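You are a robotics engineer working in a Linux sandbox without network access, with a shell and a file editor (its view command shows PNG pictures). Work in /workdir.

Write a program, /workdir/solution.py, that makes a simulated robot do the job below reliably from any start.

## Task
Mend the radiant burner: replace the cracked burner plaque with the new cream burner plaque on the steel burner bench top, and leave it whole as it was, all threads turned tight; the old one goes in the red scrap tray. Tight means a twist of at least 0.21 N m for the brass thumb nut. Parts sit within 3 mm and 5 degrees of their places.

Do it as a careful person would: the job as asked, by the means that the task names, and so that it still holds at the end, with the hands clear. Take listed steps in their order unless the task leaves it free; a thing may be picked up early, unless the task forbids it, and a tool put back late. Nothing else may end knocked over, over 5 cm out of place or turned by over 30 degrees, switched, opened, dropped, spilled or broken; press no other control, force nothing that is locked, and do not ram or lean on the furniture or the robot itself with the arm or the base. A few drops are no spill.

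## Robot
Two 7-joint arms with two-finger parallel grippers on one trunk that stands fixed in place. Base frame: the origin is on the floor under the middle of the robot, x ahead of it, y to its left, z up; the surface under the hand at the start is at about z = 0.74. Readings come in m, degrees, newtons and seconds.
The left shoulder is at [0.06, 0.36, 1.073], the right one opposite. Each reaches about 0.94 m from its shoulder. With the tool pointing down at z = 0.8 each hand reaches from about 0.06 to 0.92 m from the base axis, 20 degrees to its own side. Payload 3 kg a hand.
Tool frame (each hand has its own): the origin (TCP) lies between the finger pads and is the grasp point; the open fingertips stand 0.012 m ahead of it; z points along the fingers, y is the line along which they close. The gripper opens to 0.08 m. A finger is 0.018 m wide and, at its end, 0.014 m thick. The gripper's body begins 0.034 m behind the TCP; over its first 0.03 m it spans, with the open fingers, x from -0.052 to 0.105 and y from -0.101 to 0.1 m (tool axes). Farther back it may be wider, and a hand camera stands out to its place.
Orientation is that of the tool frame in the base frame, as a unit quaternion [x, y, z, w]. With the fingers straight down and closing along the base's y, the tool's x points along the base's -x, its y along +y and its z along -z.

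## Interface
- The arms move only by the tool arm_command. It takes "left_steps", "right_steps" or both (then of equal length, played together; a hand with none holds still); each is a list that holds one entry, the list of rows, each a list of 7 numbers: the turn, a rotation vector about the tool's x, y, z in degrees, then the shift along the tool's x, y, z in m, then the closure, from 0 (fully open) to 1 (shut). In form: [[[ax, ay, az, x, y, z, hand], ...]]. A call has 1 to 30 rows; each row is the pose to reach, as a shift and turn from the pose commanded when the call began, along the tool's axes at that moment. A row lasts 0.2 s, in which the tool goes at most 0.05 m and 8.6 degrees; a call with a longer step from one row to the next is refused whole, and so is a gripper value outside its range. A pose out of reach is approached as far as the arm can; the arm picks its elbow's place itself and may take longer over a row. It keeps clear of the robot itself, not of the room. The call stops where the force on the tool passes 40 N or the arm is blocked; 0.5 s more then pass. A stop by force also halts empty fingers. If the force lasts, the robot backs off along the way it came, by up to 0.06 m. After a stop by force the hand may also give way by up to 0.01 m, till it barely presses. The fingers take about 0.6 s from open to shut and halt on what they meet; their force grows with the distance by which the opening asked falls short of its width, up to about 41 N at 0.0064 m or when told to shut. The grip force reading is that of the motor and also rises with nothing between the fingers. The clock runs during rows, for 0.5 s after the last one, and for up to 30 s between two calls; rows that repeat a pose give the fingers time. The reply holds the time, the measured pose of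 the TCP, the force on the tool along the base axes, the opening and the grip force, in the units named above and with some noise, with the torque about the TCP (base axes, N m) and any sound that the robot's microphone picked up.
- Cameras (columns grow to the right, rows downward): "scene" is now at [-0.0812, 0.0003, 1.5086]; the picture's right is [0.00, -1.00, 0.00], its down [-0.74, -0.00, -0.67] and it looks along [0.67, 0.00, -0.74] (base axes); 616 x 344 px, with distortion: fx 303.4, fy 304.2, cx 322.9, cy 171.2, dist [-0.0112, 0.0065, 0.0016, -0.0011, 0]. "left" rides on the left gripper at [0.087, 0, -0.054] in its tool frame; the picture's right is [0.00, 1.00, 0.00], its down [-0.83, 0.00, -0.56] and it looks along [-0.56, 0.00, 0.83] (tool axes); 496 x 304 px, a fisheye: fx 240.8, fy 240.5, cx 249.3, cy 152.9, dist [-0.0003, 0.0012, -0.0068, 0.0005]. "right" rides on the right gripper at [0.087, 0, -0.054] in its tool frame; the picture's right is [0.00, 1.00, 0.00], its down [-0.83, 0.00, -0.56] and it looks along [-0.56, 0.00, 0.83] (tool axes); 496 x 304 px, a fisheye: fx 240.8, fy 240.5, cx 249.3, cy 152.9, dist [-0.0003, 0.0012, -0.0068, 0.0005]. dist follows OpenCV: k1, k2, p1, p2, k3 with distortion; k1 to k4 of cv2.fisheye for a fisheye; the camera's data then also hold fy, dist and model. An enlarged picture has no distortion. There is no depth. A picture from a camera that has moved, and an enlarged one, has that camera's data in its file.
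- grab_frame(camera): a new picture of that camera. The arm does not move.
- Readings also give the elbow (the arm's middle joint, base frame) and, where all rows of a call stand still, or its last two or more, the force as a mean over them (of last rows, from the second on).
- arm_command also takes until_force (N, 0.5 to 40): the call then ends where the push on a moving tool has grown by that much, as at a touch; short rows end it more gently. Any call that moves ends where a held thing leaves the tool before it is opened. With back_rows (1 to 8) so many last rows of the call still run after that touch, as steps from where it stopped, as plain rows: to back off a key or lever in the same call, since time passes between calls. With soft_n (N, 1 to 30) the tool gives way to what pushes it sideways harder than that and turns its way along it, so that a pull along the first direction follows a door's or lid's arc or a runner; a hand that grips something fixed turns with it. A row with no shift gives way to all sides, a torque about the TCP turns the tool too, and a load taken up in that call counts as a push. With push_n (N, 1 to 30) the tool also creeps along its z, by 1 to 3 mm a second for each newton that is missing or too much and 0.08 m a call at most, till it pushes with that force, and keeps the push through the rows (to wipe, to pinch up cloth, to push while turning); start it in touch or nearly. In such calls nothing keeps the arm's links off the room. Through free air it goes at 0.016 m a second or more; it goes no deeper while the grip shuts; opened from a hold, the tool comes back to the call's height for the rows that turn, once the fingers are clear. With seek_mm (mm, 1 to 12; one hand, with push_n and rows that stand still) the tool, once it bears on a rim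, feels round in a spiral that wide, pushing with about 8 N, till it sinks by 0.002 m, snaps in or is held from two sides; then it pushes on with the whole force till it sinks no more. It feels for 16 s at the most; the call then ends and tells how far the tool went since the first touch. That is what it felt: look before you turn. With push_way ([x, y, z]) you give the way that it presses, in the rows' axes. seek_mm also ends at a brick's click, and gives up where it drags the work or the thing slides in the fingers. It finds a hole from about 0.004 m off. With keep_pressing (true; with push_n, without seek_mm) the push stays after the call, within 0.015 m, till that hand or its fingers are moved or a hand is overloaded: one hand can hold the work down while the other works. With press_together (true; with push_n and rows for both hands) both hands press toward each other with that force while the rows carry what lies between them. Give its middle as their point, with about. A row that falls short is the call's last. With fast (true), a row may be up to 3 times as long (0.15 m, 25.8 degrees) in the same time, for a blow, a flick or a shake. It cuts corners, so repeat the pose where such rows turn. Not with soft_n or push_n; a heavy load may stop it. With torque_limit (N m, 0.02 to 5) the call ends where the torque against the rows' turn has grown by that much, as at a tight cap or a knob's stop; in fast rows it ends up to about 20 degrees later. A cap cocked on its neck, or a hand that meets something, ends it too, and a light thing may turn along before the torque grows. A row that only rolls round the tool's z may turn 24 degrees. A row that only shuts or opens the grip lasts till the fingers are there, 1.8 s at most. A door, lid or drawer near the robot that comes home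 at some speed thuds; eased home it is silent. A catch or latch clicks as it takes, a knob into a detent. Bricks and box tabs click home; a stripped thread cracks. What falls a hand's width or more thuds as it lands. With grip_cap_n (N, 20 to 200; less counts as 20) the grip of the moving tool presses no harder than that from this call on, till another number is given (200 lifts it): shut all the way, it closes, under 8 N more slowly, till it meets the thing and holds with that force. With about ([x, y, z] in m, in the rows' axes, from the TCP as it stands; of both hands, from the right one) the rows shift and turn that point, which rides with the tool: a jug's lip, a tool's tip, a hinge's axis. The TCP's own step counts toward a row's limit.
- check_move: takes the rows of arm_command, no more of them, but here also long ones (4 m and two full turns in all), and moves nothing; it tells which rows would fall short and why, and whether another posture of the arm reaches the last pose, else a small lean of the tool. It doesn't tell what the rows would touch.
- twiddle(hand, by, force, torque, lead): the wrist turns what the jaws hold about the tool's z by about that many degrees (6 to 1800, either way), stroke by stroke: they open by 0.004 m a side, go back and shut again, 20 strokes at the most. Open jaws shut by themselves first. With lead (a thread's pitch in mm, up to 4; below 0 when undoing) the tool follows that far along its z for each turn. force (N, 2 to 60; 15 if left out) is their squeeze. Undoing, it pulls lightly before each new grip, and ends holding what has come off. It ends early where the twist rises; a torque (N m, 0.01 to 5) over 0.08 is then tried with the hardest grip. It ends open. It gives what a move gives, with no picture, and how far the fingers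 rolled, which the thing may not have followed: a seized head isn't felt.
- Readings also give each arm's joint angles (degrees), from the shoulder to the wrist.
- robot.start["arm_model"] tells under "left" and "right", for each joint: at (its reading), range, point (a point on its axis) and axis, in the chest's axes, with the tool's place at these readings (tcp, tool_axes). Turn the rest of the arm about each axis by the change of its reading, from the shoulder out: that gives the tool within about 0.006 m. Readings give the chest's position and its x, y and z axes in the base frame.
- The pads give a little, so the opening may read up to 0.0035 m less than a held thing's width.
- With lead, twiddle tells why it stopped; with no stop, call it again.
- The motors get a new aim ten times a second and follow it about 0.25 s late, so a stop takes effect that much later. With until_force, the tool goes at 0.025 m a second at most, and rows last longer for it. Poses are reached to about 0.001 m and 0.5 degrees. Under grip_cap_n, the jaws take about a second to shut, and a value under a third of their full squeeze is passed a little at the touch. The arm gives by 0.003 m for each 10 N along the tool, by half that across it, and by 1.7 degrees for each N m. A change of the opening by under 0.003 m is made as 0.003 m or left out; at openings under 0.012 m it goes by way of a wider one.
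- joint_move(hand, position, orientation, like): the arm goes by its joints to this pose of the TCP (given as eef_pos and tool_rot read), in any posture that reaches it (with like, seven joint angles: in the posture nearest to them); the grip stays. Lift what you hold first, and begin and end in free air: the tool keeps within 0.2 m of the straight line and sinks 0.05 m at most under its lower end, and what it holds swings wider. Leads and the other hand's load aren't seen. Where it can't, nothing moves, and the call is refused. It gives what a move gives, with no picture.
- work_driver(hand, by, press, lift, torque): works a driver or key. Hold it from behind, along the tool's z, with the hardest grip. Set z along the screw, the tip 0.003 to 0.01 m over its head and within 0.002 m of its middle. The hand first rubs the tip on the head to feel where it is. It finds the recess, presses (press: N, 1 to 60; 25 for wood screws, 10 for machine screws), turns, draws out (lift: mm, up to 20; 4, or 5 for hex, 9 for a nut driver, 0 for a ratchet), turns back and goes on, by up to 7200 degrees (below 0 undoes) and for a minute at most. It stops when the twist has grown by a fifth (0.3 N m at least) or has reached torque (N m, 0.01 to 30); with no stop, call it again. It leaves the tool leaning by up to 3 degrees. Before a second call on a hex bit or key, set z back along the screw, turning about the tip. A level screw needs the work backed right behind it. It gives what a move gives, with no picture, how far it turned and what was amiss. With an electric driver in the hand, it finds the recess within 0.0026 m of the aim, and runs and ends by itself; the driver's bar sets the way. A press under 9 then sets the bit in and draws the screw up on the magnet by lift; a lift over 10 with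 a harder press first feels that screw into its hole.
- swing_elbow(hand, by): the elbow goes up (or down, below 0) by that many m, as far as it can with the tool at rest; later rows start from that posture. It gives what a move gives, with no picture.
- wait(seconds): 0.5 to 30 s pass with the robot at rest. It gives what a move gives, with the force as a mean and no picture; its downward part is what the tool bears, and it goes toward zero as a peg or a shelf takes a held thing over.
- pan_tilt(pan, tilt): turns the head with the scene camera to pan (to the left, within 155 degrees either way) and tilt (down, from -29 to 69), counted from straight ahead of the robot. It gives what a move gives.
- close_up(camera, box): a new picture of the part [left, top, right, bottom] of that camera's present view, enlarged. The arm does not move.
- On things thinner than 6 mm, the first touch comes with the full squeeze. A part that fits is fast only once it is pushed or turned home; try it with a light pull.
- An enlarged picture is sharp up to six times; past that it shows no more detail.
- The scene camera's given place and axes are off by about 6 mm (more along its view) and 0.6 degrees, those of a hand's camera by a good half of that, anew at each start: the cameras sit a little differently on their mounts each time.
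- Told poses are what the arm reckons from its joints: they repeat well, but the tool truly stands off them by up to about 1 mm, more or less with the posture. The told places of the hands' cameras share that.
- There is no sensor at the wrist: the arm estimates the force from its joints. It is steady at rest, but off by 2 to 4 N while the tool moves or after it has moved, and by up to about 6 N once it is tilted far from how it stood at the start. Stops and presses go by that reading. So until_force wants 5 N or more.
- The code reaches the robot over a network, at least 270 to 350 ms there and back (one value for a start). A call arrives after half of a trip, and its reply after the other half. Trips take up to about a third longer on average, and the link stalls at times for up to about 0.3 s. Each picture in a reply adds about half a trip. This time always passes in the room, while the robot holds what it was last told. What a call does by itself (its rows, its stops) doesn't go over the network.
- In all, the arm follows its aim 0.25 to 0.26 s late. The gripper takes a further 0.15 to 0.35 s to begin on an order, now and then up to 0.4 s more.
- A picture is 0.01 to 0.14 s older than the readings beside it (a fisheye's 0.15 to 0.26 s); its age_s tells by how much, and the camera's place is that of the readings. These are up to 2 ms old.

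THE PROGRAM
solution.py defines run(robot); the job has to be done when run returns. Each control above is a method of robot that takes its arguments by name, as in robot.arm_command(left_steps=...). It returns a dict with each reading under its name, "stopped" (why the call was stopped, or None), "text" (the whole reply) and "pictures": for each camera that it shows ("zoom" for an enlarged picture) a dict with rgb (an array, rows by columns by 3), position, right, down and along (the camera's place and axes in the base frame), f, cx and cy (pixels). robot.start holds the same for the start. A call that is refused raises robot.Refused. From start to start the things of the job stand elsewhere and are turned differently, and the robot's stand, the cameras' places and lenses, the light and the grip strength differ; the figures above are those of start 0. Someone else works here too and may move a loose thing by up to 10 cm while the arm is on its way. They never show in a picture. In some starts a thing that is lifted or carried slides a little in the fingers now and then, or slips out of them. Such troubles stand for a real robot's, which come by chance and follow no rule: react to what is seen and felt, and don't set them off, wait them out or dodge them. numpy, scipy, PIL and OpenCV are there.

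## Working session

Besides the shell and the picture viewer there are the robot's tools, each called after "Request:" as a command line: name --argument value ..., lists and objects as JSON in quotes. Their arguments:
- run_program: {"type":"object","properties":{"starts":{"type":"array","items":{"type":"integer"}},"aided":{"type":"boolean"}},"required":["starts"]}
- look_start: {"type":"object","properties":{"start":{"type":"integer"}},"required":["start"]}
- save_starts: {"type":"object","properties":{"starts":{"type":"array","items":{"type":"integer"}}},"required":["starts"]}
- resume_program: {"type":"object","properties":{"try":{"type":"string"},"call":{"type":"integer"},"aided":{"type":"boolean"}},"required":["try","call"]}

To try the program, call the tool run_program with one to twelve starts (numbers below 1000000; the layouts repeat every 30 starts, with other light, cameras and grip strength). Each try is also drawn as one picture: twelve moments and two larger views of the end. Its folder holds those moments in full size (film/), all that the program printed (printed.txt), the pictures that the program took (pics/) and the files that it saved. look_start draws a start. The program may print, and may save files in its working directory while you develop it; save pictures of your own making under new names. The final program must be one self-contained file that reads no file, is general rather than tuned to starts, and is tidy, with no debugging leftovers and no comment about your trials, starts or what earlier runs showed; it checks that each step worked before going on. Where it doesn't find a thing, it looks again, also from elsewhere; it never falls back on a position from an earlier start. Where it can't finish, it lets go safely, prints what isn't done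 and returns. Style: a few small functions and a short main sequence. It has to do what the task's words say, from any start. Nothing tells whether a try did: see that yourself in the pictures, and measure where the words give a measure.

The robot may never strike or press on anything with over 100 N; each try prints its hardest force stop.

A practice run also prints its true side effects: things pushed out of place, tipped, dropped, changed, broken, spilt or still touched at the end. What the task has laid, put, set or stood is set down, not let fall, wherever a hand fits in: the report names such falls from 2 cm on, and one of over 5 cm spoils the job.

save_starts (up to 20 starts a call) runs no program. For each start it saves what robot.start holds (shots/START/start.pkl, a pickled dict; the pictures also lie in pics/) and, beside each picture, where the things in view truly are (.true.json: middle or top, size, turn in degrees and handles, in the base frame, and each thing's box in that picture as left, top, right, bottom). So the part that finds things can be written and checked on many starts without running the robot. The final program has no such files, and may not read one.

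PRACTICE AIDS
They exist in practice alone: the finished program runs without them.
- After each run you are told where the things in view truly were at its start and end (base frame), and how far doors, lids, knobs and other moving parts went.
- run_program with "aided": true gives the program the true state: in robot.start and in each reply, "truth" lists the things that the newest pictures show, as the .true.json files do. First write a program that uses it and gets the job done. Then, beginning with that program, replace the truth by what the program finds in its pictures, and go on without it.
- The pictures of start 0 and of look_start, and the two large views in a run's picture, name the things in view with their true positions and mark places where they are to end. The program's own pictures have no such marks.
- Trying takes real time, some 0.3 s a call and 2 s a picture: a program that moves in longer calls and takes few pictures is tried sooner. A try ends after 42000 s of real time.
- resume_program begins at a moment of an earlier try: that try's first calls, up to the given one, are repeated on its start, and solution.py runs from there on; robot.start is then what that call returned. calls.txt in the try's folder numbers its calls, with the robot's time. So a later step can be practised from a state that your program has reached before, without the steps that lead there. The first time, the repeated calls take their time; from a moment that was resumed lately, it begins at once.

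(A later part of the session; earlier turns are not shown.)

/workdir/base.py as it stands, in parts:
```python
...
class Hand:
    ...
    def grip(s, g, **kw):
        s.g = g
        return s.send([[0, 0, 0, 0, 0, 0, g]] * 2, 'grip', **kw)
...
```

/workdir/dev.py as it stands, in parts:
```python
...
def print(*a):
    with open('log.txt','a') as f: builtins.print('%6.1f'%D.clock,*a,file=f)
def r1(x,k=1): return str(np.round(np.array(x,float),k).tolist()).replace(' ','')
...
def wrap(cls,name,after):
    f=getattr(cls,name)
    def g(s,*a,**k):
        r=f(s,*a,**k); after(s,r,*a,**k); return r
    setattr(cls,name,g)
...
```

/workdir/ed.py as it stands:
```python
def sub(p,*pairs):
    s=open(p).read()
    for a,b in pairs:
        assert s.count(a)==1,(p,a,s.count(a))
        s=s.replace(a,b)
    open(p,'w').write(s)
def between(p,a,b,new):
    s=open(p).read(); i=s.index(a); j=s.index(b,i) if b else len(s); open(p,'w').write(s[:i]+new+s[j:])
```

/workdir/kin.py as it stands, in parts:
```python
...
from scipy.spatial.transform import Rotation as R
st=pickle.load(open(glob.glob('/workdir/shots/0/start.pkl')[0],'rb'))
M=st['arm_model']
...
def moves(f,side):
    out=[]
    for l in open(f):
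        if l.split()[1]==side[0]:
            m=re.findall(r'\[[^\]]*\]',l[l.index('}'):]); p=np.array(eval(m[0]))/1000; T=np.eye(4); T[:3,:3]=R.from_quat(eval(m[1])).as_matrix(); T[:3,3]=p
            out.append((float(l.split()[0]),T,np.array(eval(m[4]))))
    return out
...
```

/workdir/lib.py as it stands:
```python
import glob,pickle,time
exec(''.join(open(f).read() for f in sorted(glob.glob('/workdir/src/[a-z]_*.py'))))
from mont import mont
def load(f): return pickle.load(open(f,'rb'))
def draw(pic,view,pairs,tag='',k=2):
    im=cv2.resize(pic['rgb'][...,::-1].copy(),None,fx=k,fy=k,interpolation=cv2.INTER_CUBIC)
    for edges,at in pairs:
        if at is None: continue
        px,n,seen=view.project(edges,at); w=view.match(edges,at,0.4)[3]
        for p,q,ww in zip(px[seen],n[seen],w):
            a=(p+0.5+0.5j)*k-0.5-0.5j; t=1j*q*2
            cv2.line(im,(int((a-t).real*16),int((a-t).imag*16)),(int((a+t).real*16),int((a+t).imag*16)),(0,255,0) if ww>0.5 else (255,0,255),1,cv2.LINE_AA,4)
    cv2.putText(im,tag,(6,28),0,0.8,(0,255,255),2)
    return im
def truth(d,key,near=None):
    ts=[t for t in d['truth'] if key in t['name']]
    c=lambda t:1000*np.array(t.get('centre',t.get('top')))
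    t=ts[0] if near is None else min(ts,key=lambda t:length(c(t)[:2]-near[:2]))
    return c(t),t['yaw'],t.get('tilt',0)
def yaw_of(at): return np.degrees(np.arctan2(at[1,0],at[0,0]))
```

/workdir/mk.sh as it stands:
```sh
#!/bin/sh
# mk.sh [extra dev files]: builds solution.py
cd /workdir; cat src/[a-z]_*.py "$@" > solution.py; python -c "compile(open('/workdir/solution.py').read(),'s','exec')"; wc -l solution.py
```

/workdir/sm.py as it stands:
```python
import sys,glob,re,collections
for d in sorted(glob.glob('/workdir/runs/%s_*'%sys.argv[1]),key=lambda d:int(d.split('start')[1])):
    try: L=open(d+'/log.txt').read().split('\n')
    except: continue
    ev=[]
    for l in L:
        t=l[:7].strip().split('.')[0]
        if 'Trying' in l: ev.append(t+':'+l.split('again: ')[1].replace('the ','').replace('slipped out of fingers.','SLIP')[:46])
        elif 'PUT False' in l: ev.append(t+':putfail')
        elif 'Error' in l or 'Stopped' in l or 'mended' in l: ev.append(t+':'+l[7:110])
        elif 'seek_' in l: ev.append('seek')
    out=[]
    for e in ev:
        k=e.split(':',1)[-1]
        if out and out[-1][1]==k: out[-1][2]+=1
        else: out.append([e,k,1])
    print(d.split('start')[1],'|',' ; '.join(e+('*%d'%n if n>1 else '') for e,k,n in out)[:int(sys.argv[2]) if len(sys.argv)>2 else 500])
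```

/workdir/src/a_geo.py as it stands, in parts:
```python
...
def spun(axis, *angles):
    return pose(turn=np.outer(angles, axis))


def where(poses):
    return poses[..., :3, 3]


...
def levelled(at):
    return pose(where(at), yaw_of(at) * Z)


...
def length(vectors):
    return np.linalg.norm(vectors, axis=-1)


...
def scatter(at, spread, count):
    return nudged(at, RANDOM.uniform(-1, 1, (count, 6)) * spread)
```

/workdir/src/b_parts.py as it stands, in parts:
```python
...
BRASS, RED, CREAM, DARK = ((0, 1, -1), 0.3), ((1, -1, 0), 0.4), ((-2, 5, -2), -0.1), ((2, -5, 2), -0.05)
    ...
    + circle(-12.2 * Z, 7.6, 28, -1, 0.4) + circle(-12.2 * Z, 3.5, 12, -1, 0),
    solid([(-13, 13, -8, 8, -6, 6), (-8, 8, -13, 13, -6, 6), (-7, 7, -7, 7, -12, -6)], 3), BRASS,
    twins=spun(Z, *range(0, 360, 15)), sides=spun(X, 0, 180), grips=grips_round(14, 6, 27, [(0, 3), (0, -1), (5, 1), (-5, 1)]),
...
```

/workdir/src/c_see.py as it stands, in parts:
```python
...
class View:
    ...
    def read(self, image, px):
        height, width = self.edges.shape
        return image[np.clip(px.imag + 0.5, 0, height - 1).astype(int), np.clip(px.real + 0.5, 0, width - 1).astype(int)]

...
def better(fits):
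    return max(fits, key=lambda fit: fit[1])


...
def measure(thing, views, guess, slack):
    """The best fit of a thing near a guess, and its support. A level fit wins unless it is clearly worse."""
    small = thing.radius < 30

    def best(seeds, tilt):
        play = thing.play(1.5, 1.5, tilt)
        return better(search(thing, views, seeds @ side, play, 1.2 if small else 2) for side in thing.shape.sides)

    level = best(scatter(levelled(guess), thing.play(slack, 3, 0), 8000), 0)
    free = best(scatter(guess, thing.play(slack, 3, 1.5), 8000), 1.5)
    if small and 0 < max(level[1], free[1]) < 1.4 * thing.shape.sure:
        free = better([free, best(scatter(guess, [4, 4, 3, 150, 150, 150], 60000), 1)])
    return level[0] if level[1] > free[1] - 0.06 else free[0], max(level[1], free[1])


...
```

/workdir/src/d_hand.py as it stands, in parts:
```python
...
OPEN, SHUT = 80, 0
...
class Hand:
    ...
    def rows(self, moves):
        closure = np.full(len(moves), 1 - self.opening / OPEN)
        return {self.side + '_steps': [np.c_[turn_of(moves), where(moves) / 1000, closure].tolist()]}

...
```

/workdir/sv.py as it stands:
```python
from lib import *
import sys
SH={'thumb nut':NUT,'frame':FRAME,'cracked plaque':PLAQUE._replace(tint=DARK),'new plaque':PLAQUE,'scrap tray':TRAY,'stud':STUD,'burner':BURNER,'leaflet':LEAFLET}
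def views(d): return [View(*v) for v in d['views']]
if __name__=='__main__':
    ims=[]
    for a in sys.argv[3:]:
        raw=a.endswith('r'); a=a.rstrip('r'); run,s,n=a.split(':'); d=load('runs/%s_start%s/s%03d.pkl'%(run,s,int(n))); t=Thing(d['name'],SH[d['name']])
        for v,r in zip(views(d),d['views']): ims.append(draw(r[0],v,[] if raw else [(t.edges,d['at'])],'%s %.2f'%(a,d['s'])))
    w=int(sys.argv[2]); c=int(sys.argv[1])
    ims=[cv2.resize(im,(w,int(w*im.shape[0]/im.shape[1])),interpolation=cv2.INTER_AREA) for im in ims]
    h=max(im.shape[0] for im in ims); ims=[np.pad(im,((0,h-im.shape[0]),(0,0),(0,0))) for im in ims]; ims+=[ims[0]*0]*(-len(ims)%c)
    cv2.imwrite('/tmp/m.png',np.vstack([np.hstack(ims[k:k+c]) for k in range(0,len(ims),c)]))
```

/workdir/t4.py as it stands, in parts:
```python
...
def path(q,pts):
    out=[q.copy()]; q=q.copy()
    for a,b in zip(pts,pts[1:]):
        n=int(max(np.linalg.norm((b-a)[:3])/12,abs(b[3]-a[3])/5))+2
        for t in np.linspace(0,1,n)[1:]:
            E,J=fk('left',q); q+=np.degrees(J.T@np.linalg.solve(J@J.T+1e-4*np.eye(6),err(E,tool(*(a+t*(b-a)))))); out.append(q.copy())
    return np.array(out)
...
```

```bash
cd /workdir; cat > /tmp/e.py <<'E'
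import sys; sys.path.insert(0,'/workdir')
from ed import *
sub('src/c_see.py',("""        free = better([free, best(scatter(guess, [4, 4, 3, 150, 150, 150], 60000), 1)])
""","""        seeds = scatter(levelled(guess), [4, 4, 3, 0, 0, 180], 20000)
        free = better([free] + [best(seeds @ tipped, 1) for tipped in spun(Y, 35, 62, 90)])
"""))
sub('src/b_parts.py',("(-7, 7, -7, 7, -12, -6)], 3), BRASS,","(-7, 7, -7, 7, -12, -6)], 3), BRASS, sure=0.33,"))
E
python /tmp/e.py; time python t12.py; grep -h "calibrate thumb" runs/022*/log.txt | awk '{print $6}' | sort -n | awk '{a[NR]=$1} END{print a[1],a[3],a[10],a[int(NR/2)],NR}'; grep -h "slipped" -B6 runs/0{16,17,19,20,21,22}_*/log.txt | grep -A6 "PICKED" | grep -c slipped; for f in runs/0{16,19,22}_*/log.txt; do awk '/PICKED/{p=$1} /PUT/{p=0} /slipped/{printf "%s(%.0f) ",$5, p?$1-p:-1}' $f; done
```

```text
thumb nut 11 old [0.24 6.05] new [0.52 5.45] time 5.0 level 0.09
   71:092 old 0.61 e0.8 t90.1 | new 0.55 e0.9 t89.3 | true tilt 90
   83:039 old 0.21 e6.3 t39.4 | new 0.51 e5.5 t90.0 | true tilt 90
   83:041 old 0.17 e13.3 t30.0 | new 0.25 e6.6 t180.0 | true tilt 90
   83:043 old 0.25 e6.1 t32.0 | new 0.58 e5.5 t90.0 | true tilt 90
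   83:045 old 0.25 e5.9 t31.6 | new 0.52 e5.4 t90.0 | true tilt 90
   83:048 old 0.23 e6.1 t38.9 | new 0.50 e5.8 t90.4 | true tilt 90
   83:050 old 0.24 e5.6 t28.0 | new 0.51 e5.1 t89.9 | true tilt 90
   83:053 old 0.25 e5.9 t34.5 | new 0.54 e5.3 t90.0 | true tilt 90
   83:055 old 0.24 e6.4 t31.8 | new 0.50 e5.9 t89.9 | true tilt 90
   83:057 old 0.23 e6.1 t27.3 | new 0.52 e5.5 t90.0 | true tilt 90
   83:059 old 0.48 e0.6 t90.0 | new 0.53 e0.6 t89.8 | true tilt 90
0.50 0.51 0.53 0.63 216
6
thumb(2) cracked(10) frame(-1) thumb(2) frame(2) thumb(3) new(4) 
real	0m56.128s
user	0m55.845s
sys	0m0.064s
```

```bash
cd /workdir; cat > stress.py <<'E'


# ======== practice only: lets things fall on purpose, to exercise the recovery
class S: count=None; n=0; rng=None; most=4; p=0.6; per={}
_send=Hand.send
def send(s,moves,**o):
    if s.held and S.count is not None and not o and length(where(moves[-1]))>8:
        if S.count<len(moves):
            k=S.count; S.count=None; S.n+=1; S.per[s.held]=S.per.get(s.held,0)+1
            m=moves[:k+4]; m=np.vstack([m,m[-1:],m[-1:]]); rows=s.rows(m)
            for r in rows[s.side+'_steps'][0][k:]: r[6]=1-(s.grip.width+8)/OPEN
            s.read(s.robot.arm_command(**rows)); print('INJECT',s.held.name,r1(where(s.at),0)); s.robot.wait(seconds=0.5)
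            return _send(s,spun(Z,0,0,0,0,0,0))
        S.count-=len(moves)
    return _send(s,moves,**o)
Hand.send=send
def arm(s,r,h,t,g):
    if S.rng is None: S.rng=np.random.default_rng(int(abs(h.at[:3,3].sum())*1000))
    S.count=int(S.rng.integers(0,12)) if S.n<S.most and S.per.get(t,0)<1+(t.name=='thumb nut' and S.n>1) and S.rng.random()<S.p*(0.6 if t.name=='thumb nut' else 1) else None
wrap(Bench,'pick_up',arm)
E
./mk.sh dev.py stress.py
```

```text
1027 solution.py
```

Request:
run_program --starts '[84,85,86,87,88,89,90,91]' --aided true

```text
start 84: the program ran to its end; ended at 1906 s after 916 calls; force stops 0; side effects: none; picture: runs/023_start84/film.png
truly, at the start (base frame, m): cream burner plaque middle [0.625, 0.184, 0.789], turned -90.0 degrees; cream burner plaque middle [0.625, 0.09, 0.789], turned -90.0 degrees; cream burner plaque middle [0.498, 0.004, 0.749], turned -53.0 degrees; plaque clamp frame middle [0.625, 0.09, 0.813], turned -90.0 degrees; brass thumb nut middle [0.625, 0.252, 0.811], turned -90.0 degrees; brass thumb nut middle [0.625, -0.072, 0.811], turned -90.0 degrees; cracked burner plaque middle [0.625, -0.004, 0.789], turned -90.0 degrees; red scrap tray top [0.596, -0.202, 0.744], turned -87.0 degrees; red scrap tray middle [0.596, -0.202, 0.756], turned -87.0 degrees; radiant burner body middle [0.625, 0.126, 0.778], turned -90.0 degrees; leaflet middle [0.821, 0.04, 0.873], turned -86.0 degrees
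truly, at the end (base frame, m): cream burner plaque middle [0.622, 0.185, 0.789], turned -90.0 degrees; cream burner plaque middle [0.622, 0.091, 0.789], turned -90.0 degrees; cream burner plaque middle [0.622, -0.003, 0.789], turned -90.0 degrees; plaque clamp frame middle [0.622, 0.092, 0.813], turned -90.0 degrees; brass thumb nut middle [0.622, 0.254, 0.811], turned -97.0 degrees; brass thumb nut middle [0.621, -0.07, 0.811], turned -3.0 degrees; cracked burner plaque middle [0.596, -0.202, 0.753], turned -167.0 degrees; red scrap tray top [0.596, -0.202, 0.744], turned -87.0 degrees; red scrap tray middle [0.596, -0.202, 0.756], turned -87.0 degrees
 734.9 Trying again: the thumb nut slipped out of the fingers.
1084.4 Trying again: the new plaque slipped out of the fingers.
1896.2 The burner is mended.

start 85: the program ran to its end; ended at 1909 s after 923 calls; force stops 0; side effects: none; picture: runs/023_start85/film.png
truly, at the start (base frame, m): cream burner plaque middle [0.625, 0.234, 0.789], turned -90.0 degrees; cream burner plaque middle [0.625, 0.14, 0.789], turned -90.0 degrees; cream burner plaque middle [0.46, -0.077, 0.749], turned 166.0 degrees; plaque clamp frame middle [0.625, 0.14, 0.813], turned -90.0 degrees; brass thumb nut middle [0.625, 0.302, 0.811], turned -90.0 degrees; brass thumb nut middle [0.625, -0.022, 0.811], turned -90.0 degrees; cracked burner plaque middle [0.625, 0.046, 0.789], turned -90.0 degrees; red scrap tray top [0.631, -0.168, 0.744], turned -45.0 degrees; radiant burner body middle [0.625, 0.176, 0.778], turned -90.0 degrees; red scrap tray middle [0.631, -0.168, 0.756], turned -45.0 degrees; leaflet middle [0.846, 0.009, 0.873], turned -89.0 degrees
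truly, at the end (base frame, m): cream burner plaque middle [0.623, 0.232, 0.789], turned -90.0 degrees; cream burner plaque middle [0.623, 0.138, 0.789], turned -90.0 degrees; cream burner plaque middle [0.624, 0.043, 0.789], turned 90.0 degrees; plaque clamp frame middle [0.624, 0.137, 0.813], turned -90.0 degrees; brass thumb nut middle [0.623, 0.3, 0.811], turned -153.0 degrees; brass thumb nut middle [0.622, -0.024, 0.811], turned 151.0 degrees; cracked burner plaque middle [0.631, -0.167, 0.753], turned -124.0 degrees; red scrap tray top [0.631, -0.168, 0.744], turned -45.0 degrees
1054.5 Trying again: the new plaque slipped out of the fingers.
1899.7 The burner is mended.

start 86: the program ran to its end; ended at 2283 s after 1056 calls; force stops 0; side effects: none; picture: runs/023_start86/film.png
truly, at the start (base frame, m): cream burner plaque middle [0.675, 0.184, 0.789], turned -90.0 degrees; cream burner plaque middle [0.675, 0.09, 0.789], turned -90.0 degrees; cream burner plaque middle [0.43, -0.12, 0.749], turned 47.0 degrees; plaque clamp frame middle [0.675, 0.09, 0.813], turned -90.0 degrees; brass thumb nut middle [0.675, 0.252, 0.811], turned -90.0 degrees; brass thumb nut middle [0.675, -0.072, 0.811], turned -90.0 degrees; cracked burner plaque middle [0.675, -0.004, 0.789], turned -90.0 degrees; red scrap tray top [0.802, -0.227, 0.744], turned -75.0 degrees; radiant burner body middle [0.675, 0.126, 0.778], turned -90.0 degrees; leaflet middle [0.925, 0.209, 0.873], turned -85.0 degrees; red scrap tray middle [0.802, -0.227, 0.756], turned -75.0 degrees
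truly, at the end (base frame, m): cream burner plaque middle [0.675, 0.184, 0.789], turned -90.0 degrees; cream burner plaque middle [0.676, 0.09, 0.789], turned -90.0 degrees; cream burner plaque middle [0.677, -0.005, 0.789], turned 91.0 degrees; plaque clamp frame middle [0.677, 0.091, 0.813], turned -90.0 degrees; brass thumb nut middle [0.674, 0.252, 0.811], turned -162.0 degrees; brass thumb nut middle [0.677, -0.072, 0.811], turned -46.0 degrees; cracked burner plaque middle [0.801, -0.192, 0.753], turned -166.0 degrees; red scrap tray top [0.803, -0.227, 0.744], turned -75.0 degrees
 the frame slipped out of the fingers.
1306.3 Trying again: the cracked plaque slipped out of the fingers.
1409.0 Trying again: the new plaque slipped out of the fingers.
2271.8 The burner is mended.

start 87: the program ran to its end; ended at 1940 s after 953 calls; force stops 0; side effects: none; picture: runs/023_start87/film.png
truly, at the start (base frame, m): cream burner plaque middle [0.725, 0.084, 0.789], turned -90.0 degrees; cream burner plaque middle [0.725, -0.01, 0.789], turned -90.0 degrees; cream burner plaque middle [0.508, -0.012, 0.749], turned 132.0 degrees; plaque clamp frame middle [0.725, -0.01, 0.813], turned -90.0 degrees; brass thumb nut middle [0.725, 0.152, 0.811], turned -90.0 degrees; brass thumb nut middle [0.725, -0.172, 0.811], turned -90.0 degrees; cracked burner plaque middle [0.725, -0.104, 0.789], turned -90.0 degrees; red scrap tray top [0.737, -0.356, 0.744], turned 162.0 degrees; red scrap tray middle [0.737, -0.356, 0.756], turned 162.0 degrees; radiant burner body middle [0.725, 0.026, 0.778], turned -90.0 degrees; leaflet middle [0.951, -0.108, 0.873], turned -92.0 degrees
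truly, at the end (base frame, m): cream burner plaque middle [0.725, 0.084, 0.789], turned -90.0 degrees; cream burner plaque middle [0.726, -0.01, 0.789], turned -90.0 degrees; cream burner plaque middle [0.726, -0.104, 0.789], turned -89.0 degrees; plaque clamp frame middle [0.727, -0.011, 0.813], turned -90.0 degrees; brass thumb nut middle [0.725, 0.152, 0.811], turned 95.0 degrees; brass thumb nut middle [0.726, -0.172, 0.811], turned -67.0 degrees; cracked burner plaque middle [0.738, -0.356, 0.753], turned -98.0 degrees; red scrap tray top [0.737, -0.356, 0.744], turned 162.0 degrees; red scrap tray middle [0.737, -0.356, 0.756], turned 162.0 degrees
1097.9 Trying again: the frame slipped out of the fingers.
1929.1 The burner is mended.

start 88: the program ran to its end; ended at 2183 s after 1031 calls; force stops 0; side effects: none; picture: runs/023_start88/film.png
truly, at the start (base frame, m): cream burner plaque middle [0.625, 0.184, 0.789], turned -90.0 degrees; cream burner plaque middle [0.625, 0.09, 0.789], turned -90.0 degrees; cream burner plaque middle [0.482, 0.007, 0.749], turned -146.0 degrees; plaque clamp frame middle [0.625, 0.09, 0.813], turned -90.0 degrees; brass thumb nut middle [0.625, 0.252, 0.811], turned -90.0 degrees; brass thumb nut middle [0.625, -0.072, 0.811], turned -90.0 degrees; cracked burner plaque middle [0.625, -0.004, 0.789], turned -90.0 degrees; red scrap tray top [0.6, -0.212, 0.744], turned -7.0 degrees; red scrap tray middle [0.6, -0.212, 0.756], turned -7.0 degrees; radiant burner body middle [0.625, 0.126, 0.778], turned -90.0 degrees; leaflet middle [0.867, 0.177, 0.873], turned -100.0 degrees
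truly, at the end (base frame, m): cream burner plaque middle [0.625, 0.184, 0.789], turned -90.0 degrees; cream burner plaque middle [0.626, 0.089, 0.789], turned -90.0 degrees; cream burner plaque middle [0.627, -0.004, 0.789], turned -90.0 degrees; plaque clamp frame middle [0.626, 0.09, 0.813], turned -90.0 degrees; brass thumb nut middle [0.624, 0.251, 0.811], turned 17.0 degrees; brass thumb nut middle [0.626, -0.073, 0.811], turned 6.0 degrees; cracked burner plaque middle [0.597, -0.192, 0.768], turned -97.0 degrees; red scrap tray top [0.6, -0.212, 0.744], turned -7.0 degrees; red scrap tray middle [0.6, -0.212, 0.756], turned -7.0 degrees
e cracked plaque slipped out of the fingers.
1164.5 Trying again: the new plaque slipped out of the fingers.
1657.2 Trying again: the thumb nut is no longer where it was.
2172.1 The burner is mended.

start 89: the program ran to its end; ended at 3143 s after 1398 calls; force stops 0; side effects: none; picture: runs/023_start89/film.png
truly, at the start (base frame, m): cream burner plaque middle [0.625, 0.284, 0.789], turned -90.0 degrees; cream burner plaque middle [0.625, 0.19, 0.789], turned -90.0 degrees; cream burner plaque middle [0.482, -0.019, 0.749], turned -20.0 degrees; plaque clamp frame middle [0.625, 0.19, 0.813], turned -90.0 degrees; brass thumb nut middle [0.625, 0.352, 0.811], turned -90.0 degrees; brass thumb nut middle [0.625, 0.028, 0.811], turned -90.0 degrees; cracked burner plaque middle [0.625, 0.096, 0.789], turned -90.0 degrees; red scrap tray top [0.743, -0.135, 0.744], turned -113.0 degrees; radiant burner body middle [0.625, 0.226, 0.778], turned -90.0 degrees; leaflet middle [0.798, 0.302, 0.873], turned -91.0 degrees
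truly, at the end (base frame, m): cream burner plaque middle [0.624, 0.285, 0.789], turned -90.0 degrees; cream burner plaque middle [0.623, 0.191, 0.789], turned -90.0 degrees; cream burner plaque middle [0.482, -0.019, 0.749], turned -20.0 degrees; plaque clamp frame middle [0.495, 0.224, 0.755], turned -79.0 degrees; brass thumb nut middle [0.504, 0.45, 0.749], turned 81.0 degrees; brass thumb nut middle [0.504, -0.11, 0.749], turned 104.0 degrees; cracked burner plaque middle [0.702, -0.027, 0.749], turned -111.0 degrees; red scrap tray top [0.748, -0.138, 0.744], turned -116.0 degrees; radiant burner body middle [0.623, 0.227, 0.778], turned -90.0 degrees; leaflet middle [0.798, 0.302, 0.873], turned -91.0 degrees
 again and again. Not done: put the cracked plaque in the tray; fit the new plaque; put the frame back; screw the first nut on; screw the second nut on; tighten the first nut; tighten the second nut.

start 90: the program ran to its end; ended at 2164 s after 1036 calls; force stops 1, the hardest at 40 N; side effects: none; picture: runs/023_start90/film.png
truly, at the start (base frame, m): cream burner plaque middle [0.725, 0.234, 0.789], turned -90.0 degrees; cream burner plaque middle [0.725, 0.14, 0.789], turned -90.0 degrees; cream burner plaque middle [0.559, -0.143, 0.749], turned 106.0 degrees; plaque clamp frame middle [0.725, 0.14, 0.813], turned -90.0 degrees; brass thumb nut middle [0.725, 0.302, 0.811], turned -90.0 degrees; brass thumb nut middle [0.725, -0.022, 0.811], turned -90.0 degrees; cracked burner plaque middle [0.725, 0.046, 0.789], turned -90.0 degrees; red scrap tray top [0.522, 0.165, 0.744], turned 45.0 degrees; red scrap tray middle [0.522, 0.165, 0.756], turned 45.0 degrees; radiant burner body middle [0.725, 0.176, 0.778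], turned -90.0 degrees; leaflet middle [0.962, 0.029, 0.873], turned -80.0 degrees
truly, at the end (base frame, m): cream burner plaque middle [0.723, 0.233, 0.789], turned -90.0 degrees; cream burner plaque middle [0.723, 0.139, 0.789], turned -90.0 degrees; cream burner plaque middle [0.723, 0.045, 0.789], turned 90.0 degrees; plaque clamp frame middle [0.724, 0.139, 0.813], turned -90.0 degrees; brass thumb nut middle [0.723, 0.301, 0.811], turned -146.0 degrees; brass thumb nut middle [0.722, -0.023, 0.811], turned 146.0 degrees; cracked burner plaque middle [0.522, 0.165, 0.753], turned -44.0 degrees; red scrap tray top [0.522, 0.165, 0.744], turned 45.0 degrees; red scrap tray middle [0.522, 0.165, 0.756], turned 45.0 degrees
n: something is in the way of the left arm.
1200.1 Trying again: the new plaque slipped out of the fingers.
1701.1 Trying again: the thumb nut slipped out of the fingers.
2153.0 The burner is mended.

start 91: the program ran to its end; ended at 2960 s after 1383 calls; force stops 0; side effects: none; picture: runs/023_start91/film.png
truly, at the start (base frame, m): cream burner plaque middle [0.625, 0.234, 0.789], turned -90.0 degrees; cream burner plaque middle [0.625, 0.14, 0.789], turned -90.0 degrees; cream burner plaque middle [0.36, -0.155, 0.749], turned -104.0 degrees; plaque clamp frame middle [0.625, 0.14, 0.813], turned -90.0 degrees; brass thumb nut middle [0.625, 0.302, 0.811], turned -90.0 degrees; brass thumb nut middle [0.625, -0.022, 0.811], turned -90.0 degrees; cracked burner plaque middle [0.625, 0.046, 0.789], turned -90.0 degrees; red scrap tray top [0.443, 0.126, 0.744], turned 165.0 degrees; radiant burner body middle [0.625, 0.176, 0.778], turned -90.0 degrees; red scrap tray middle [0.443, 0.126, 0.756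], turned 165.0 degrees; leaflet middle [0.843, 0.133, 0.873], turned -92.0 degrees
truly, at the end (base frame, m): cream burner plaque middle [0.623, 0.234, 0.789], turned -90.0 degrees; cream burner plaque middle [0.623, 0.14, 0.789], turned -90.0 degrees; cream burner plaque middle [0.623, 0.045, 0.789], turned -90.0 degrees; plaque clamp frame middle [0.623, 0.139, 0.813], turned -90.0 degrees; brass thumb nut middle [0.539, 0.295, 0.754], turned 90.0 degrees; brass thumb nut middle [0.622, -0.022, 0.812], turned -149.0 degrees; cracked burner plaque middle [0.453, 0.121, 0.753], turned -95.0 degrees; red scrap tray top [0.443, 0.126, 0.744], turned 165.0 degrees
ers.
1633.5 Trying again: the thumb nut slipped out of the fingers.
2951.3 Stopped because it failed again and again. Not done: screw the second nut on; tighten the first nut; tighten the second nut.
```

```bash
cd /workdir; python sm.py 023 700; grep -c INJECT runs/023_*/log.txt | tr '\n' ' '
```

```text
84 | 734:thumb nut SLIP ; 1084:new plaque SLIP ; 1896:The burner is mended.
85 | 1054:new plaque SLIP ; 1899:The burner is mended.
86 | 411:thumb nut SLIP*2 ; 1213:frame SLIP ; 1306:cracked plaque SLIP ; 1409:new plaque SLIP ; seek ; 2271:The burner is mended.
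87 | 1097:frame SLIP ; 1929:The burner is mended.
88 | 749:thumb nut SLIP ; 911:frame SLIP ; 1036:cracked plaque SLIP ; 1164:new plaque SLIP ; seek ; 1657:thumb nut is no longer where it was. ; 2172:The burner is mended.
89 | 810:frame SLIP ; 934:cracked plaque SLIP ; 1064:there is no way to take hold of cracked plaque*19 ; 3135:Stopped because it failed again and again. Not done: put the cracked plaque in the tray; fit the new pl
90 | 938:cracked plaque SLIP ; 1022:something is in way of left arm. ; 1200:new plaque SLIP ; 1701:thumb nut SLIP ; 2153:The burner is mended.
91 | 457:thumb nut SLIP ; 984:cracked plaque SLIP ; 1123:new plaque SLIP ; 1633:thumb nut SLIP ; 2951:Stopped because it failed again and again. Not done: screw the second nut on; tighten the first nut; ti
runs/023_start84/log.txt:2 runs/023_start85/log.txt:1 runs/023_start86/log.txt:4 runs/023_start87/log.txt:1 runs/023_start88/log.txt:4 runs/023_start89/log.txt:2 runs/023_start90/log.txt:2 runs/023_start91/log.txt:4 
```

```bash
cd /workdir; grep -n -A45 "INJECT cracked" runs/023_start89/log.txt | cut -c1-190 | head -70; echo; grep -n -A30 "INJECT thumb" runs/023_start91/log.txt | cut -c1-190 | tail -34
```

```text
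136: 930.4 INJECT cracked plaque [691.0,-35.0,857.0]
137- 934.5 Trying again: the cracked plaque slipped out of the fingers.
138- 947.4   S097 <genexpr> scrap tray 0.63 [749.1,-136.8,738.4] yaw 64.2 tilt 0.0 | err [1.1,1.2,-1.6] yaw -116.0 tilt None 0s
139- 947.4   S098 <genexpr> scrap tray 0.60 [748.6,-137.1,739.0] yaw 64.0 tilt 1.0 | err [0.6,1.0,-1.0] yaw -116.0 tilt None 0s
140- 958.3   S099 <genexpr> cracked plaque 0.12 [713.8,-19.4,838.5] yaw -179.8 tilt 0.0 | err [11.8,7.6,89.5] yaw -111.0 tilt 180 0s
141- 958.3   S100 <genexpr> cracked plaque 0.14 [713.8,-22.0,840.4] yaw -179.4 tilt 173.6 | err [11.8,5.0,91.4] yaw -111.0 tilt 180 0s
142- 968.6   S101 near cracked plaque 0.54 [702.2,-26.4,748.6] yaw -111.3 tilt 1.4 | err [0.2,0.6,-0.4] yaw -111.0 tilt 180 3s
143- 968.6   S102 near cracked plaque 0.53 [702.0,-26.6,749.5] yaw -111.5 tilt 2.3 | err [-0.0,0.4,0.5] yaw -111.0 tilt 180 3s
144- 985.6   S103 <genexpr> cracked plaque 0.74 [702.1,-26.3,749.8] yaw -111.1 tilt 0.0 | err [0.1,0.7,0.8] yaw -111.0 tilt 180 1s
145- 985.6   S104 <genexpr> cracked plaque 0.73 [702.1,-26.3,750.0] yaw -111.2 tilt 0.9 | err [0.1,0.7,1.0] yaw -111.0 tilt 180 0s
146- 985.6 PLAN cracked plaque None
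147- 995.8   S105 <genexpr> scrap tray 0.61 [748.9,-137.1,738.4] yaw 64.1 tilt 0.0 | err [0.9,0.9,-1.6] yaw -116.0 tilt None 0s
148- 995.8   S106 <genexpr> scrap tray 0.68 [748.1,-137.6,739.7] yaw 64.0 tilt 1.3 | err [0.2,0.5,-0.3] yaw -116.0 tilt None 0s
149-1006.0   S107 <genexpr> new plaque 0.54 [482.2,-18.7,749.3] yaw -19.7 tilt 0.0 | err [0.2,0.3,0.3] yaw -20.0 tilt 0 1s
150-1006.0   S108 <genexpr> new plaque 0.56 [482.2,-18.6,749.2] yaw -19.7 tilt 0.9 | err [0.2,0.4,0.2] yaw -20.0 tilt 0 0s
151-1017.7    JM r [-35.0,-20.0,15.0,150.0,6.0,49.0,-25.0] -> [-20.0,-19.0,-0.0,151.0,-0.0,48.0,-20.0] 
152-1025.8   S109 <genexpr> frame 0.51 [493.5,224.0,740.4] yaw 101.5 tilt 0.0 | err [-1.5,0.0,0.9] yaw -79.0 tilt 0 0s
153-1025.8   S110 <genexpr> frame 0.50 [493.5,224.2,740.3] yaw 101.4 tilt 0.3 | err [-1.5,0.3,0.8] yaw -79.0 tilt 0 0s
154-1043.3   S111 <genexpr> thumb nut 0.55 [504.0,-109.9,752.5] yaw -22.9 tilt 0.0 | err [0.0,0.1,0.5] yaw 104.0 tilt 0 0s
155-1043.3   S112 <genexpr> thumb nut 0.39 [504.0,-109.9,752.2] yaw 32.3 tilt 180.0 | err [0.0,0.1,6.2] yaw 104.0 tilt 0 0s
156-1043.3   S113 <genexpr> thumb nut 0.54 [504.0,-109.9,752.5] yaw 59.1 tilt 0.6 | err [0.0,0.1,0.5] yaw 104.0 tilt 0 0s
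157-1043.3   S114 <genexpr> thumb nut 0.41 [504.0,-109.9,752.3] yaw 87.5 tilt 178.0 | err [0.1,0.2,6.3] yaw 104.0 tilt 0 0s
158-1054.9    JM r [-55.0,-23.0,35.0,150.0,17.0,50.0,-33.0] -> [-20.0,-19.0,-0.0,150.0,0.0,49.0,-21.0] 
159-1064.5   S115 <genexpr> thumb nut 0.52 [503.3,450.4,752.6] yaw 32.7 tilt 0.0 | err [-0.7,0.4,0.6] yaw 81.0 tilt 0 0s
160-1064.5   S116 <genexpr> thumb nut 0.36 [503.3,450.4,752.2] yaw 98.9 tilt 180.0 | err [-0.7,0.4,6.2] yaw 81.0 tilt 0 0s
161-1064.5   S117 <genexpr> thumb nut 0.58 [503.3,450.4,752.6] yaw 116.4 tilt 0.1 | err [-0.7,0.4,0.6] yaw 81.0 tilt 0 0s
162-1064.5   S118 <genexpr> thumb nut 0.37 [503.3,450.4,752.4] yaw 2.3 tilt 177.6 | err [-0.6,0.4,6.4] yaw 81.0 tilt 0 1s
163-1064.5 PLAN cracked plaque None
164-1064.5 PLAN cracked plaque None
165-1064.5 PLAN cracked plaque None
166-1064.5 Trying again: there is no way to take hold of the cracked plaque.
167-1076.5    JM l [8.0,-22.0,-28.0,150.0,-13.0,50.0,-10.0] -> [-20.0,-19.0,-0.0,150.0,-0.0,49.0,-20.0] 
168-1088.6   S119 <genexpr> scrap tray 0.59 [749.1,-137.8,738.8] yaw 64.2 tilt 0.0 | err [1.1,0.2,-1.2] yaw -116.0 tilt None 0s
169-1088.6   S120 <genexpr> scrap tray 0.62 [748.7,-137.7,739.1] yaw 64.3 tilt 1.2 | err [0.8,0.3,-0.9] yaw -116.0 tilt None 0s
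170-1097.7   S121 <genexpr> cracked plaque 0.64 [702.4,-26.4,749.2] yaw -111.3 tilt 0.0 | err [0.4,0.6,0.2] yaw -111.0 tilt 180 1s
171-1097.7   S122 <genexpr> cracked plaque 0.63 [702.4,-26.4,749.2] yaw -111.2 tilt 0.2 | err [0.4,0.6,0.2] yaw -111.0 tilt 180 1s
172-1097.7 PLAN cracked plaque None
173-1110.1    JM r [-47.0,-22.0,27.0,150.0,13.0,50.0,-30.0] -> [-20.0,-19.0,0.0,150.0,0.0,49.0,-20.0] 
174-1122.2   S123 <genexpr> scrap tray 0.60 [749.3,-138.0,738.9] yaw 64.0 tilt 0.0 | err [1.3,0.0,-1.1] yaw -116.0 tilt None 0s
175-1122.2   S124 <genexpr> scrap tray 0.64 [748.9,-137.8,739.1] yaw 64.1 tilt 1.2 | err [1.0,0.2,-0.9] yaw -116.0 tilt None 0s
176-1132.1   S125 <genexpr> new plaque 0.58 [482.1,-18.7,749.2] yaw -19.8 tilt 0.0 | err [0.1,0.3,0.2] yaw -20.0 tilt 0 0s
177-1132.1   S126 <genexpr> new plaque 0.57 [482.2,-18.6,749.1] yaw -19.8 tilt 0.9 | err [0.2,0.4,0.1] yaw -20.0 tilt 0 0s
178-1144.2    JM r [-54.0,-23.0,34.0,150.0,17.0,50.0,-33.0] -> [-20.0,-19.0,-0.0,151.0,0.0,48.0,-21.0] 
179-1152.4   S127 <genexpr> frame 0.50 [493.8,223.9,739.8] yaw 101.5 tilt 0.0 | err [-1.2,-0.1,0.3] yaw -79.0 tilt 0 1s
180-1152.4   S128 <genexpr> frame 0.49 [493.9,224.0,739.7] yaw 101.4 tilt 0.2 | err [-1.0,0.1,0.2] yaw -79.0 tilt 0 1s
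181-1170.2   S129 <genexpr> thumb nut 0.58 [504.3,-110.1,752.0] yaw 13.0 tilt 0.0 | err [0.3,-0.1,-0.0] yaw 104.0 tilt 0 0s

90- 741.8   S066 <genexpr> thumb nut 0.59 [536.9,-95.2,751.9] yaw 50.5 tilt 0.0 | err [-0.1,-1.2,-0.1] yaw -83.0 tilt 0 0s
91- 741.8   S067 <genexpr> thumb nut 0.34 [536.9,-95.2,751.5] yaw 66.0 tilt 180.0 | err [-0.1,-1.2,5.5] yaw -83.0 tilt 0 1s
--
234:1629.7 INJECT thumb nut [505.0,399.0,865.0]
235-1633.5 Trying again: the thumb nut slipped out of the fingers.
236-1642.0   S157 <genexpr> thumb nut 0.00 none 0s
237-1642.0   S158 <genexpr> thumb nut 0.00 none 0s
238-1642.0   S159 <genexpr> thumb nut 0.00 none 0s
239-1642.0   S160 <genexpr> thumb nut 0.00 none 0s
240-1651.3   S161 near thumb nut 0.55 [465.8,393.6,745.7] yaw 139.0 tilt 5.7 | err [0.0,-0.3,-6.2] yaw 96.0 tilt 180 0s
241-1651.3   S162 near thumb nut 0.55 [465.6,393.4,746.3] yaw 15.6 tilt 0.6 | err [-0.4,-0.5,-5.7] yaw 96.0 tilt 180 0s
242-1663.1   S163 <genexpr> thumb nut 0.53 [465.5,393.4,746.6] yaw -12.1 tilt 0.0 | err [-0.5,-0.6,-5.4] yaw 96.0 tilt 180 0s
243-1663.1   S164 <genexpr> thumb nut 0.63 [465.5,393.3,746.0] yaw 5.9 tilt 180.0 | err [-0.5,-0.7,0.0] yaw 96.0 tilt 180 0s
244-1663.1   S165 <genexpr> thumb nut 0.54 [465.6,393.3,746.7] yaw 14.8 tilt 0.8 | err [-0.4,-0.7,-5.3] yaw 96.0 tilt 180 0s
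245-1663.1   S166 <genexpr> thumb nut 0.65 [465.6,393.3,745.8] yaw 51.5 tilt 179.4 | err [-0.4,-0.7,-0.2] yaw 96.0 tilt 180 0s
246-1663.1 PLAN thumb nut None
247-1676.3   S167 <genexpr> scrap tray 0.61 [442.9,125.5,738.5] yaw -15.4 tilt 0.0 | err [-0.1,-0.5,-1.5] yaw 165.0 tilt None 0s
248-1676.3   S168 <genexpr> scrap tray 0.60 [442.7,125.7,738.4] yaw -15.5 tilt 0.5 | err [-0.3,-0.3,-1.6] yaw 165.0 tilt None 0s
249-1676.3 PLAN thumb nut None
250-1676.3 PLAN thumb nut None
251-1676.3 PLAN thumb nut 26.8 left take [468.0,395.0,755.0] yaw 36 lean 50 put [537.0,299.0,759.0] yaw 0 lean 30
252-1683.8   S169 pick_up thumb nut 0.73 [465.9,393.4,745.8] yaw -129.0 tilt 179.4 | err [-0.1,-0.6,-0.2] yaw 96.0 tilt 180 0s
253-1692.6 PICKED thumb nut w 27.0
254-1698.4   S170 check_hold thumb nut 0.68 [545.1,298.6,795.8] yaw -166.6 tilt 100.4 | err [0.1,-0.4,0.4] yaw 84.0 tilt 100 0s
255-1711.4    | l until=7 [535.6,300.5,759.6] F [-2.0,-0.0,2.0] Tz -0.07 stop r 5: TOUCH
256-1711.4 PUT True [-0.5,0.8,0.6]
257-1714.6 STEP fit thumb nut False real 1461
258-1714.6 STEP run_down thumb nut False real 1461
259-1721.4    | l  [498.4,361.8,1001.0] F [1.0,-0.0,-2.0] Tz 0.08 left hand out of reach, approached as far as arm can: row 5 (row 5: joint 5, 6 at its end (1 is at shoulder); short by 0.017
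260-1726.5    JM l [-81.0,6.0,87.0,126.0,164.0,-33.0,-164.0] -> [-21.0,-19.0,1.0,151.0,0.0,48.0,-21.0] 
261-1738.2   S171 <genexpr> thumb nut 0.17 [544.2,322.2,752.6] yaw 148.1 tilt 0.0 | err [4.2,0.2,-4.4] yaw 89.0 tilt 90 0s
262-1738.2   S172 <genexpr> thumb nut 0.18 [544.2,320.5,749.5] yaw 131.3 tilt 180.0 | err [4.2,-1.5,-1.5] yaw 89.0 tilt 90 0s
263-1738.2   S173 <genexpr> thumb nut 0.40 [543.5,321.7,754.6] yaw -89.2 tilt 85.5 | err [0.5,-0.3,0.4] yaw 89.0 tilt 90 0s
264-1738.2   S174 <genexpr> thumb nut 0.20 [540.2,321.4,756.1] yaw 96.4 tilt 80.9 | err [3.2,-0.6,1.7] yaw 89.0 tilt 90 0s
```

```bash
cd /workdir; sed -n '265,420p' runs/023_start91/log.txt | grep -v " S[0-9][0-9][0-9] \|JM" | cut -c1-210 | head -50; echo; grep -B8 -A3 "in the way" runs/023_start90/log.txt | cut -c1-250;  python sv.py 4 400 023:89:101r 023:89:103r
```

```text
1738.2 PLAN thumb nut None
1750.1 PLAN thumb nut None
1750.1 PLAN thumb nut None
1750.1 PLAN thumb nut 6.7 left take [541.0,323.0,765.0] yaw 0 lean 15 put [545.0,319.0,765.0] yaw 0 lean 0
1767.0 PICKED thumb nut w 26.1
1783.2    | l until=7 [544.5,320.2,766.0] F [-1.0,2.0,1.0] Tz 0.2 stop r 6: TOUCH
1783.2 PUT True [0.9,-0.3,0.6]
1786.7 STEP fit thumb nut False real 1518
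1786.7 STEP run_down thumb nut False real 1518
1796.3 PLAN thumb nut None
1809.1 PLAN thumb nut None
1809.1 PLAN thumb nut None
1809.1 PLAN thumb nut 6.0 left take [541.0,324.0,765.0] yaw 1 lean 12 put [545.0,319.0,765.0] yaw 0 lean 0
1825.7 PICKED thumb nut w 26.1
1841.7    | l until=7 [544.2,319.9,766.7] F [-2.0,0.0,0.0] Tz 0.12 stop r 6: TOUCH
1841.7 PUT True [-0.5,-0.6,0.2]
1845.0 STEP fit thumb nut False real 1568
1845.0 STEP run_down thumb nut False real 1568
1854.5 PLAN thumb nut None
1866.6 PLAN thumb nut None
1866.6 PLAN thumb nut None
1866.6 PLAN thumb nut 6.0 left take [540.0,323.0,765.0] yaw -1 lean 12 put [545.0,299.0,765.0] yaw 0 lean 0
1883.4 PICKED thumb nut w 26.1
1899.2    | l until=7 [544.9,298.7,766.3] F [-1.0,0.0,-0.0] Tz 0.01 stop r 6: TOUCH
1899.2 PUT True [0.4,-0.5,-0.0]
1902.7 STEP fit thumb nut False real 1618
1902.7 STEP run_down thumb nut False real 1618
1911.0 PLAN thumb nut None
1923.7 PLAN thumb nut None
1923.7 PLAN thumb nut None
1923.7 PLAN thumb nut 6.0 left take [541.0,295.0,765.0] yaw -0 lean 12 put [545.0,319.0,765.0] yaw 0 lean 0
1940.2 PICKED thumb nut w 26.1
1956.2    | l until=7 [544.4,319.0,766.1] F [-1.0,1.0,-1.0] Tz 0.06 stop r 6: TOUCH
1956.2 PUT True [-0.1,0.4,-0.4]
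1959.7 STEP fit thumb nut False real 1667
1959.7 STEP run_down thumb nut False real 1667
1969.0 PLAN thumb nut None
1984.8 PLAN thumb nut None
1984.8 PLAN thumb nut None
1984.8 PLAN thumb nut 6.2 left take [540.0,314.0,765.0] yaw 1 lean 13 put [545.0,319.0,765.0] yaw 0 lean 0
2001.5 PICKED thumb nut w 26.1
2017.5    | l until=7 [544.2,319.7,765.7] F [0.0,2.0,1.0] Tz 0.11 stop r 6: TOUCH
2017.5 PUT True [0.1,-0.1,-0.0]
2021.0 STEP fit thumb nut False real 1723
2021.0 STEP run_down thumb nut False real 1723
2040.4 PLAN thumb nut None
2055.4 PLAN thumb nut None
2055.4 PLAN thumb nut None
2055.4 PLAN thumb nut 6.0 left take [541.0,319.0,765.0] yaw 1 lean 12 put [545.0,299.0,765.0] yaw 0 lean 0
2072.3 PICKED thumb nut w 26.1

 989.4   S100 near cracked plaque 0.34 [723.7,44.4,787.4] yaw 89.8 tilt 0.9 | err [-0.3,-0.6,-1.6] yaw -90.0 tilt 0 1s
 989.4   S101 near cracked plaque 0.33 [723.7,44.3,787.6] yaw 89.8 tilt 1.2 | err [-0.3,-0.7,-1.4] yaw -90.0 tilt 0 0s
1005.0   S102 <genexpr> cracked plaque 0.56 [723.0,44.3,789.1] yaw 89.8 tilt 0.0 | err [-1.0,-0.7,0.1] yaw -90.0 tilt 0 0s
1005.0   S103 <genexpr> cracked plaque 0.56 [723.1,44.3,789.0] yaw 89.8 tilt 0.8 | err [-0.9,-0.7,-0.0] yaw -90.0 tilt 0 0s
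1005.0 PLAN cracked plaque 5.9 left take [723.0,44.0,801.0] yaw -90 lean 0 put [523.0,164.0,765.0] yaw -55 lean 0
1011.9   S104 pick_up cracked plaque 0.51 [723.4,43.3,789.0] yaw -90.0 tilt 0.7 | err [-0.6,-1.7,-0.0] yaw -90.0 tilt 0 0s
1021.0 PICKED cracked plaque w 53.2
1022.5    | l  [723.2,42.8,836.7] F [-1.0,-1.0,0.0] Tz 0.04 stop r 2: held thing left tool; commanded pose is now measured one
1022.5 Trying again: something is in the way of the left arm.
1025.3    | l until=7 [723.4,43.1,814.8] F [-1.0,0.0,1.0] Tz 0.23 stop r 10: TOUCH
1039.6   S105 <genexpr> scrap tray 0.63 [522.8,164.6,738.5] yaw 45.4 tilt 0.0 | err [0.8,-0.4,-1.5] yaw 45.0 tilt None 0s
1039.6   S106 <genexpr> scrap tray 0.67 [522.5,164.6,739.0] yaw 45.6 tilt 1.1 | err [0.5,-0.4,-1.0] yaw 45.0 tilt None 0s
```

View /tmp/m.png

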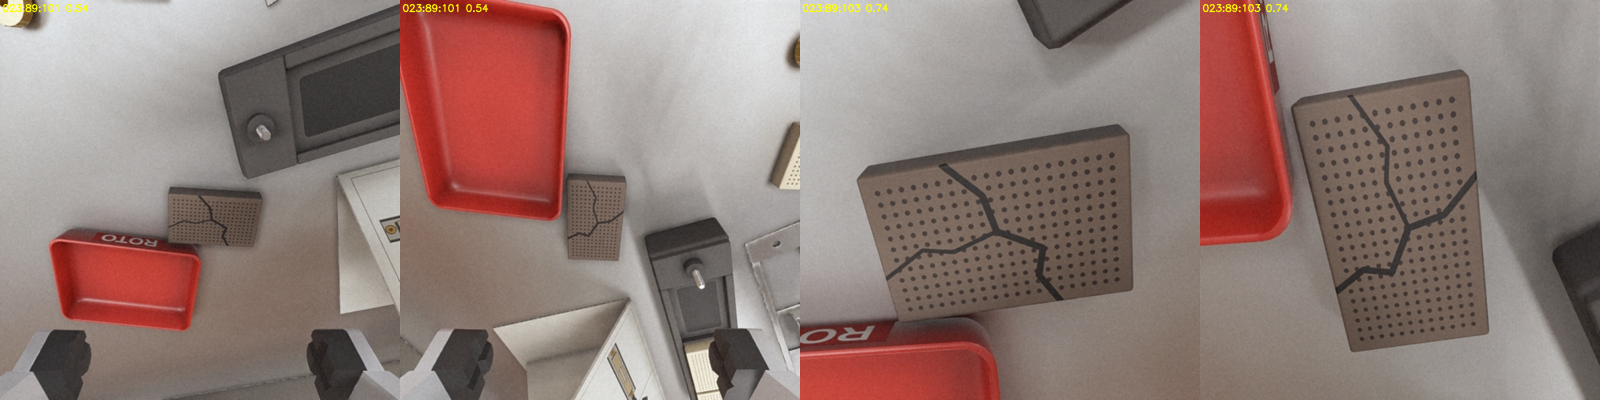

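```bash
cd /workdir; grep -n "   | " runs/023_start90/log.txt | grep -v "TOUCH$" | grep -v "torqu=" | cut -c1-260; grep -n "force" runs/023_start90/moves.txt | grep -v "changed by as much" | grep -v "until_force.*\[\]$" | cut -c1-420 | head -5; grep -h "   | " runs/023_*/log.txt | grep -v "TOUCH$" | grep -v "torqu=" | cut -c1-230 | head -30
```

```text
123: 886.8    | l until=7 [466.6,321.2,765.8] F [-1.0,-1.0,0.0] Tz 0.09 stop r 5: force on passed its limit at 40 N (readings are from after stop); commanded pose is now measured one
135: 938.6    | l until=18 [723.3,43.8,820.5] F [-1.0,-1.0,0.0] Tz 0.04 stop r 5: held thing left tool; commanded pose is now measured one
150:1022.5    | l  [723.2,42.8,836.7] F [-1.0,-1.0,0.0] Tz 0.04 stop r 2: held thing left tool; commanded pose is now measured one
259:1697.1    | l  [604.9,399.1,864.7] F [-0.0,-1.0,1.0] Tz 0.19 heard: thud
335: 886.8 l 6 {'until_force': 7} [466.6,321.2,765.8] [0.004, 1.0, 0.002, 0.004] 0.0116 [-1.0, -0.9, 0.0] [0.32, -0.22, 0.09] [4.0,20.0,1.0,152.0,-5.0,7.0,9.0] ['stopped in row 5 (left hand): the force on the tool passed its limit at 40 N (the readings are from after the stop); the commanded pose is now the measured one']
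352: 938.6 l 6 {'until_force': 18} [723.3,43.8,820.5] [0.708, 0.706, 0.008, -0.006] 0.0 [-0.8, -1.0, 0.1] [0.1, -0.26, 0.04] [10.0,54.0,22.0,77.0,-23.0,54.0,-53.0] ['stopped in row 5 (left hand): the held thing left the tool; the commanded pose is now the measured one']
 731.1    | l  [523.0,349.9,851.1] F [1.0,-2.0,-2.0] Tz 0.19 heard: thud
1409.0    | r  [530.5,-73.7,855.4] F [1.0,-2.0,1.0] Tz 0.08 heard: thud / stop r 5: held thing left tool; commanded pose is now measured one
1630.7    | l push_=6 seek_=3 [676.1,90.9,824.3] F [-1.0,3.0,2.0] Tz 0.08 left went since first touch: [0.0011, -0.0001, -0.0092] / stop r 3: it sank and bears again, or is held from two sides; commanded pose is now measured one
 745.6    | l  [522.9,335.1,850.6] F [-0.0,1.0,-0.0] Tz 0.07 heard: thud
1288.4    | r push_=6 seek_=3 [626.5,-4.8,800.7] F [2.0,-2.0,1.0] Tz -0.1 right went since first touch: [-0.0001, -0.0008, -0.0077] / stop r 3: it sank and bears again, or is held from two sides; commanded pose is now measured one
 806.5    | l  [465.2,230.3,860.7] F [-1.0,-0.0,-0.0] Tz 0.07 heard: thud
 886.8    | l until=7 [466.6,321.2,765.8] F [-1.0,-1.0,0.0] Tz 0.09 stop r 5: force on passed its limit at 40 N (readings are from after stop); commanded pose is now measured one
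 938.6    | l until=18 [723.3,43.8,820.5] F [-1.0,-1.0,0.0] Tz 0.04 stop r 5: held thing left tool; commanded pose is now measured one
1022.5    | l  [723.2,42.8,836.7] F [-1.0,-1.0,0.0] Tz 0.04 stop r 2: held thing left tool; commanded pose is now measured one
1697.1    | l  [604.9,399.1,864.7] F [-0.0,-1.0,1.0] Tz 0.19 heard: thud
1629.7    | l  [505.1,399.4,864.9] F [0.0,1.0,-2.0] Tz 0.1 heard: thud
1721.4    | l  [498.4,361.8,1001.0] F [1.0,-0.0,-2.0] Tz 0.08 left hand out of reach, approached as far as arm can: row 5 (row 5: joint 5, 6 at its end (1 is at shoulder); short by 0.017 m and 3.0 degrees)
```

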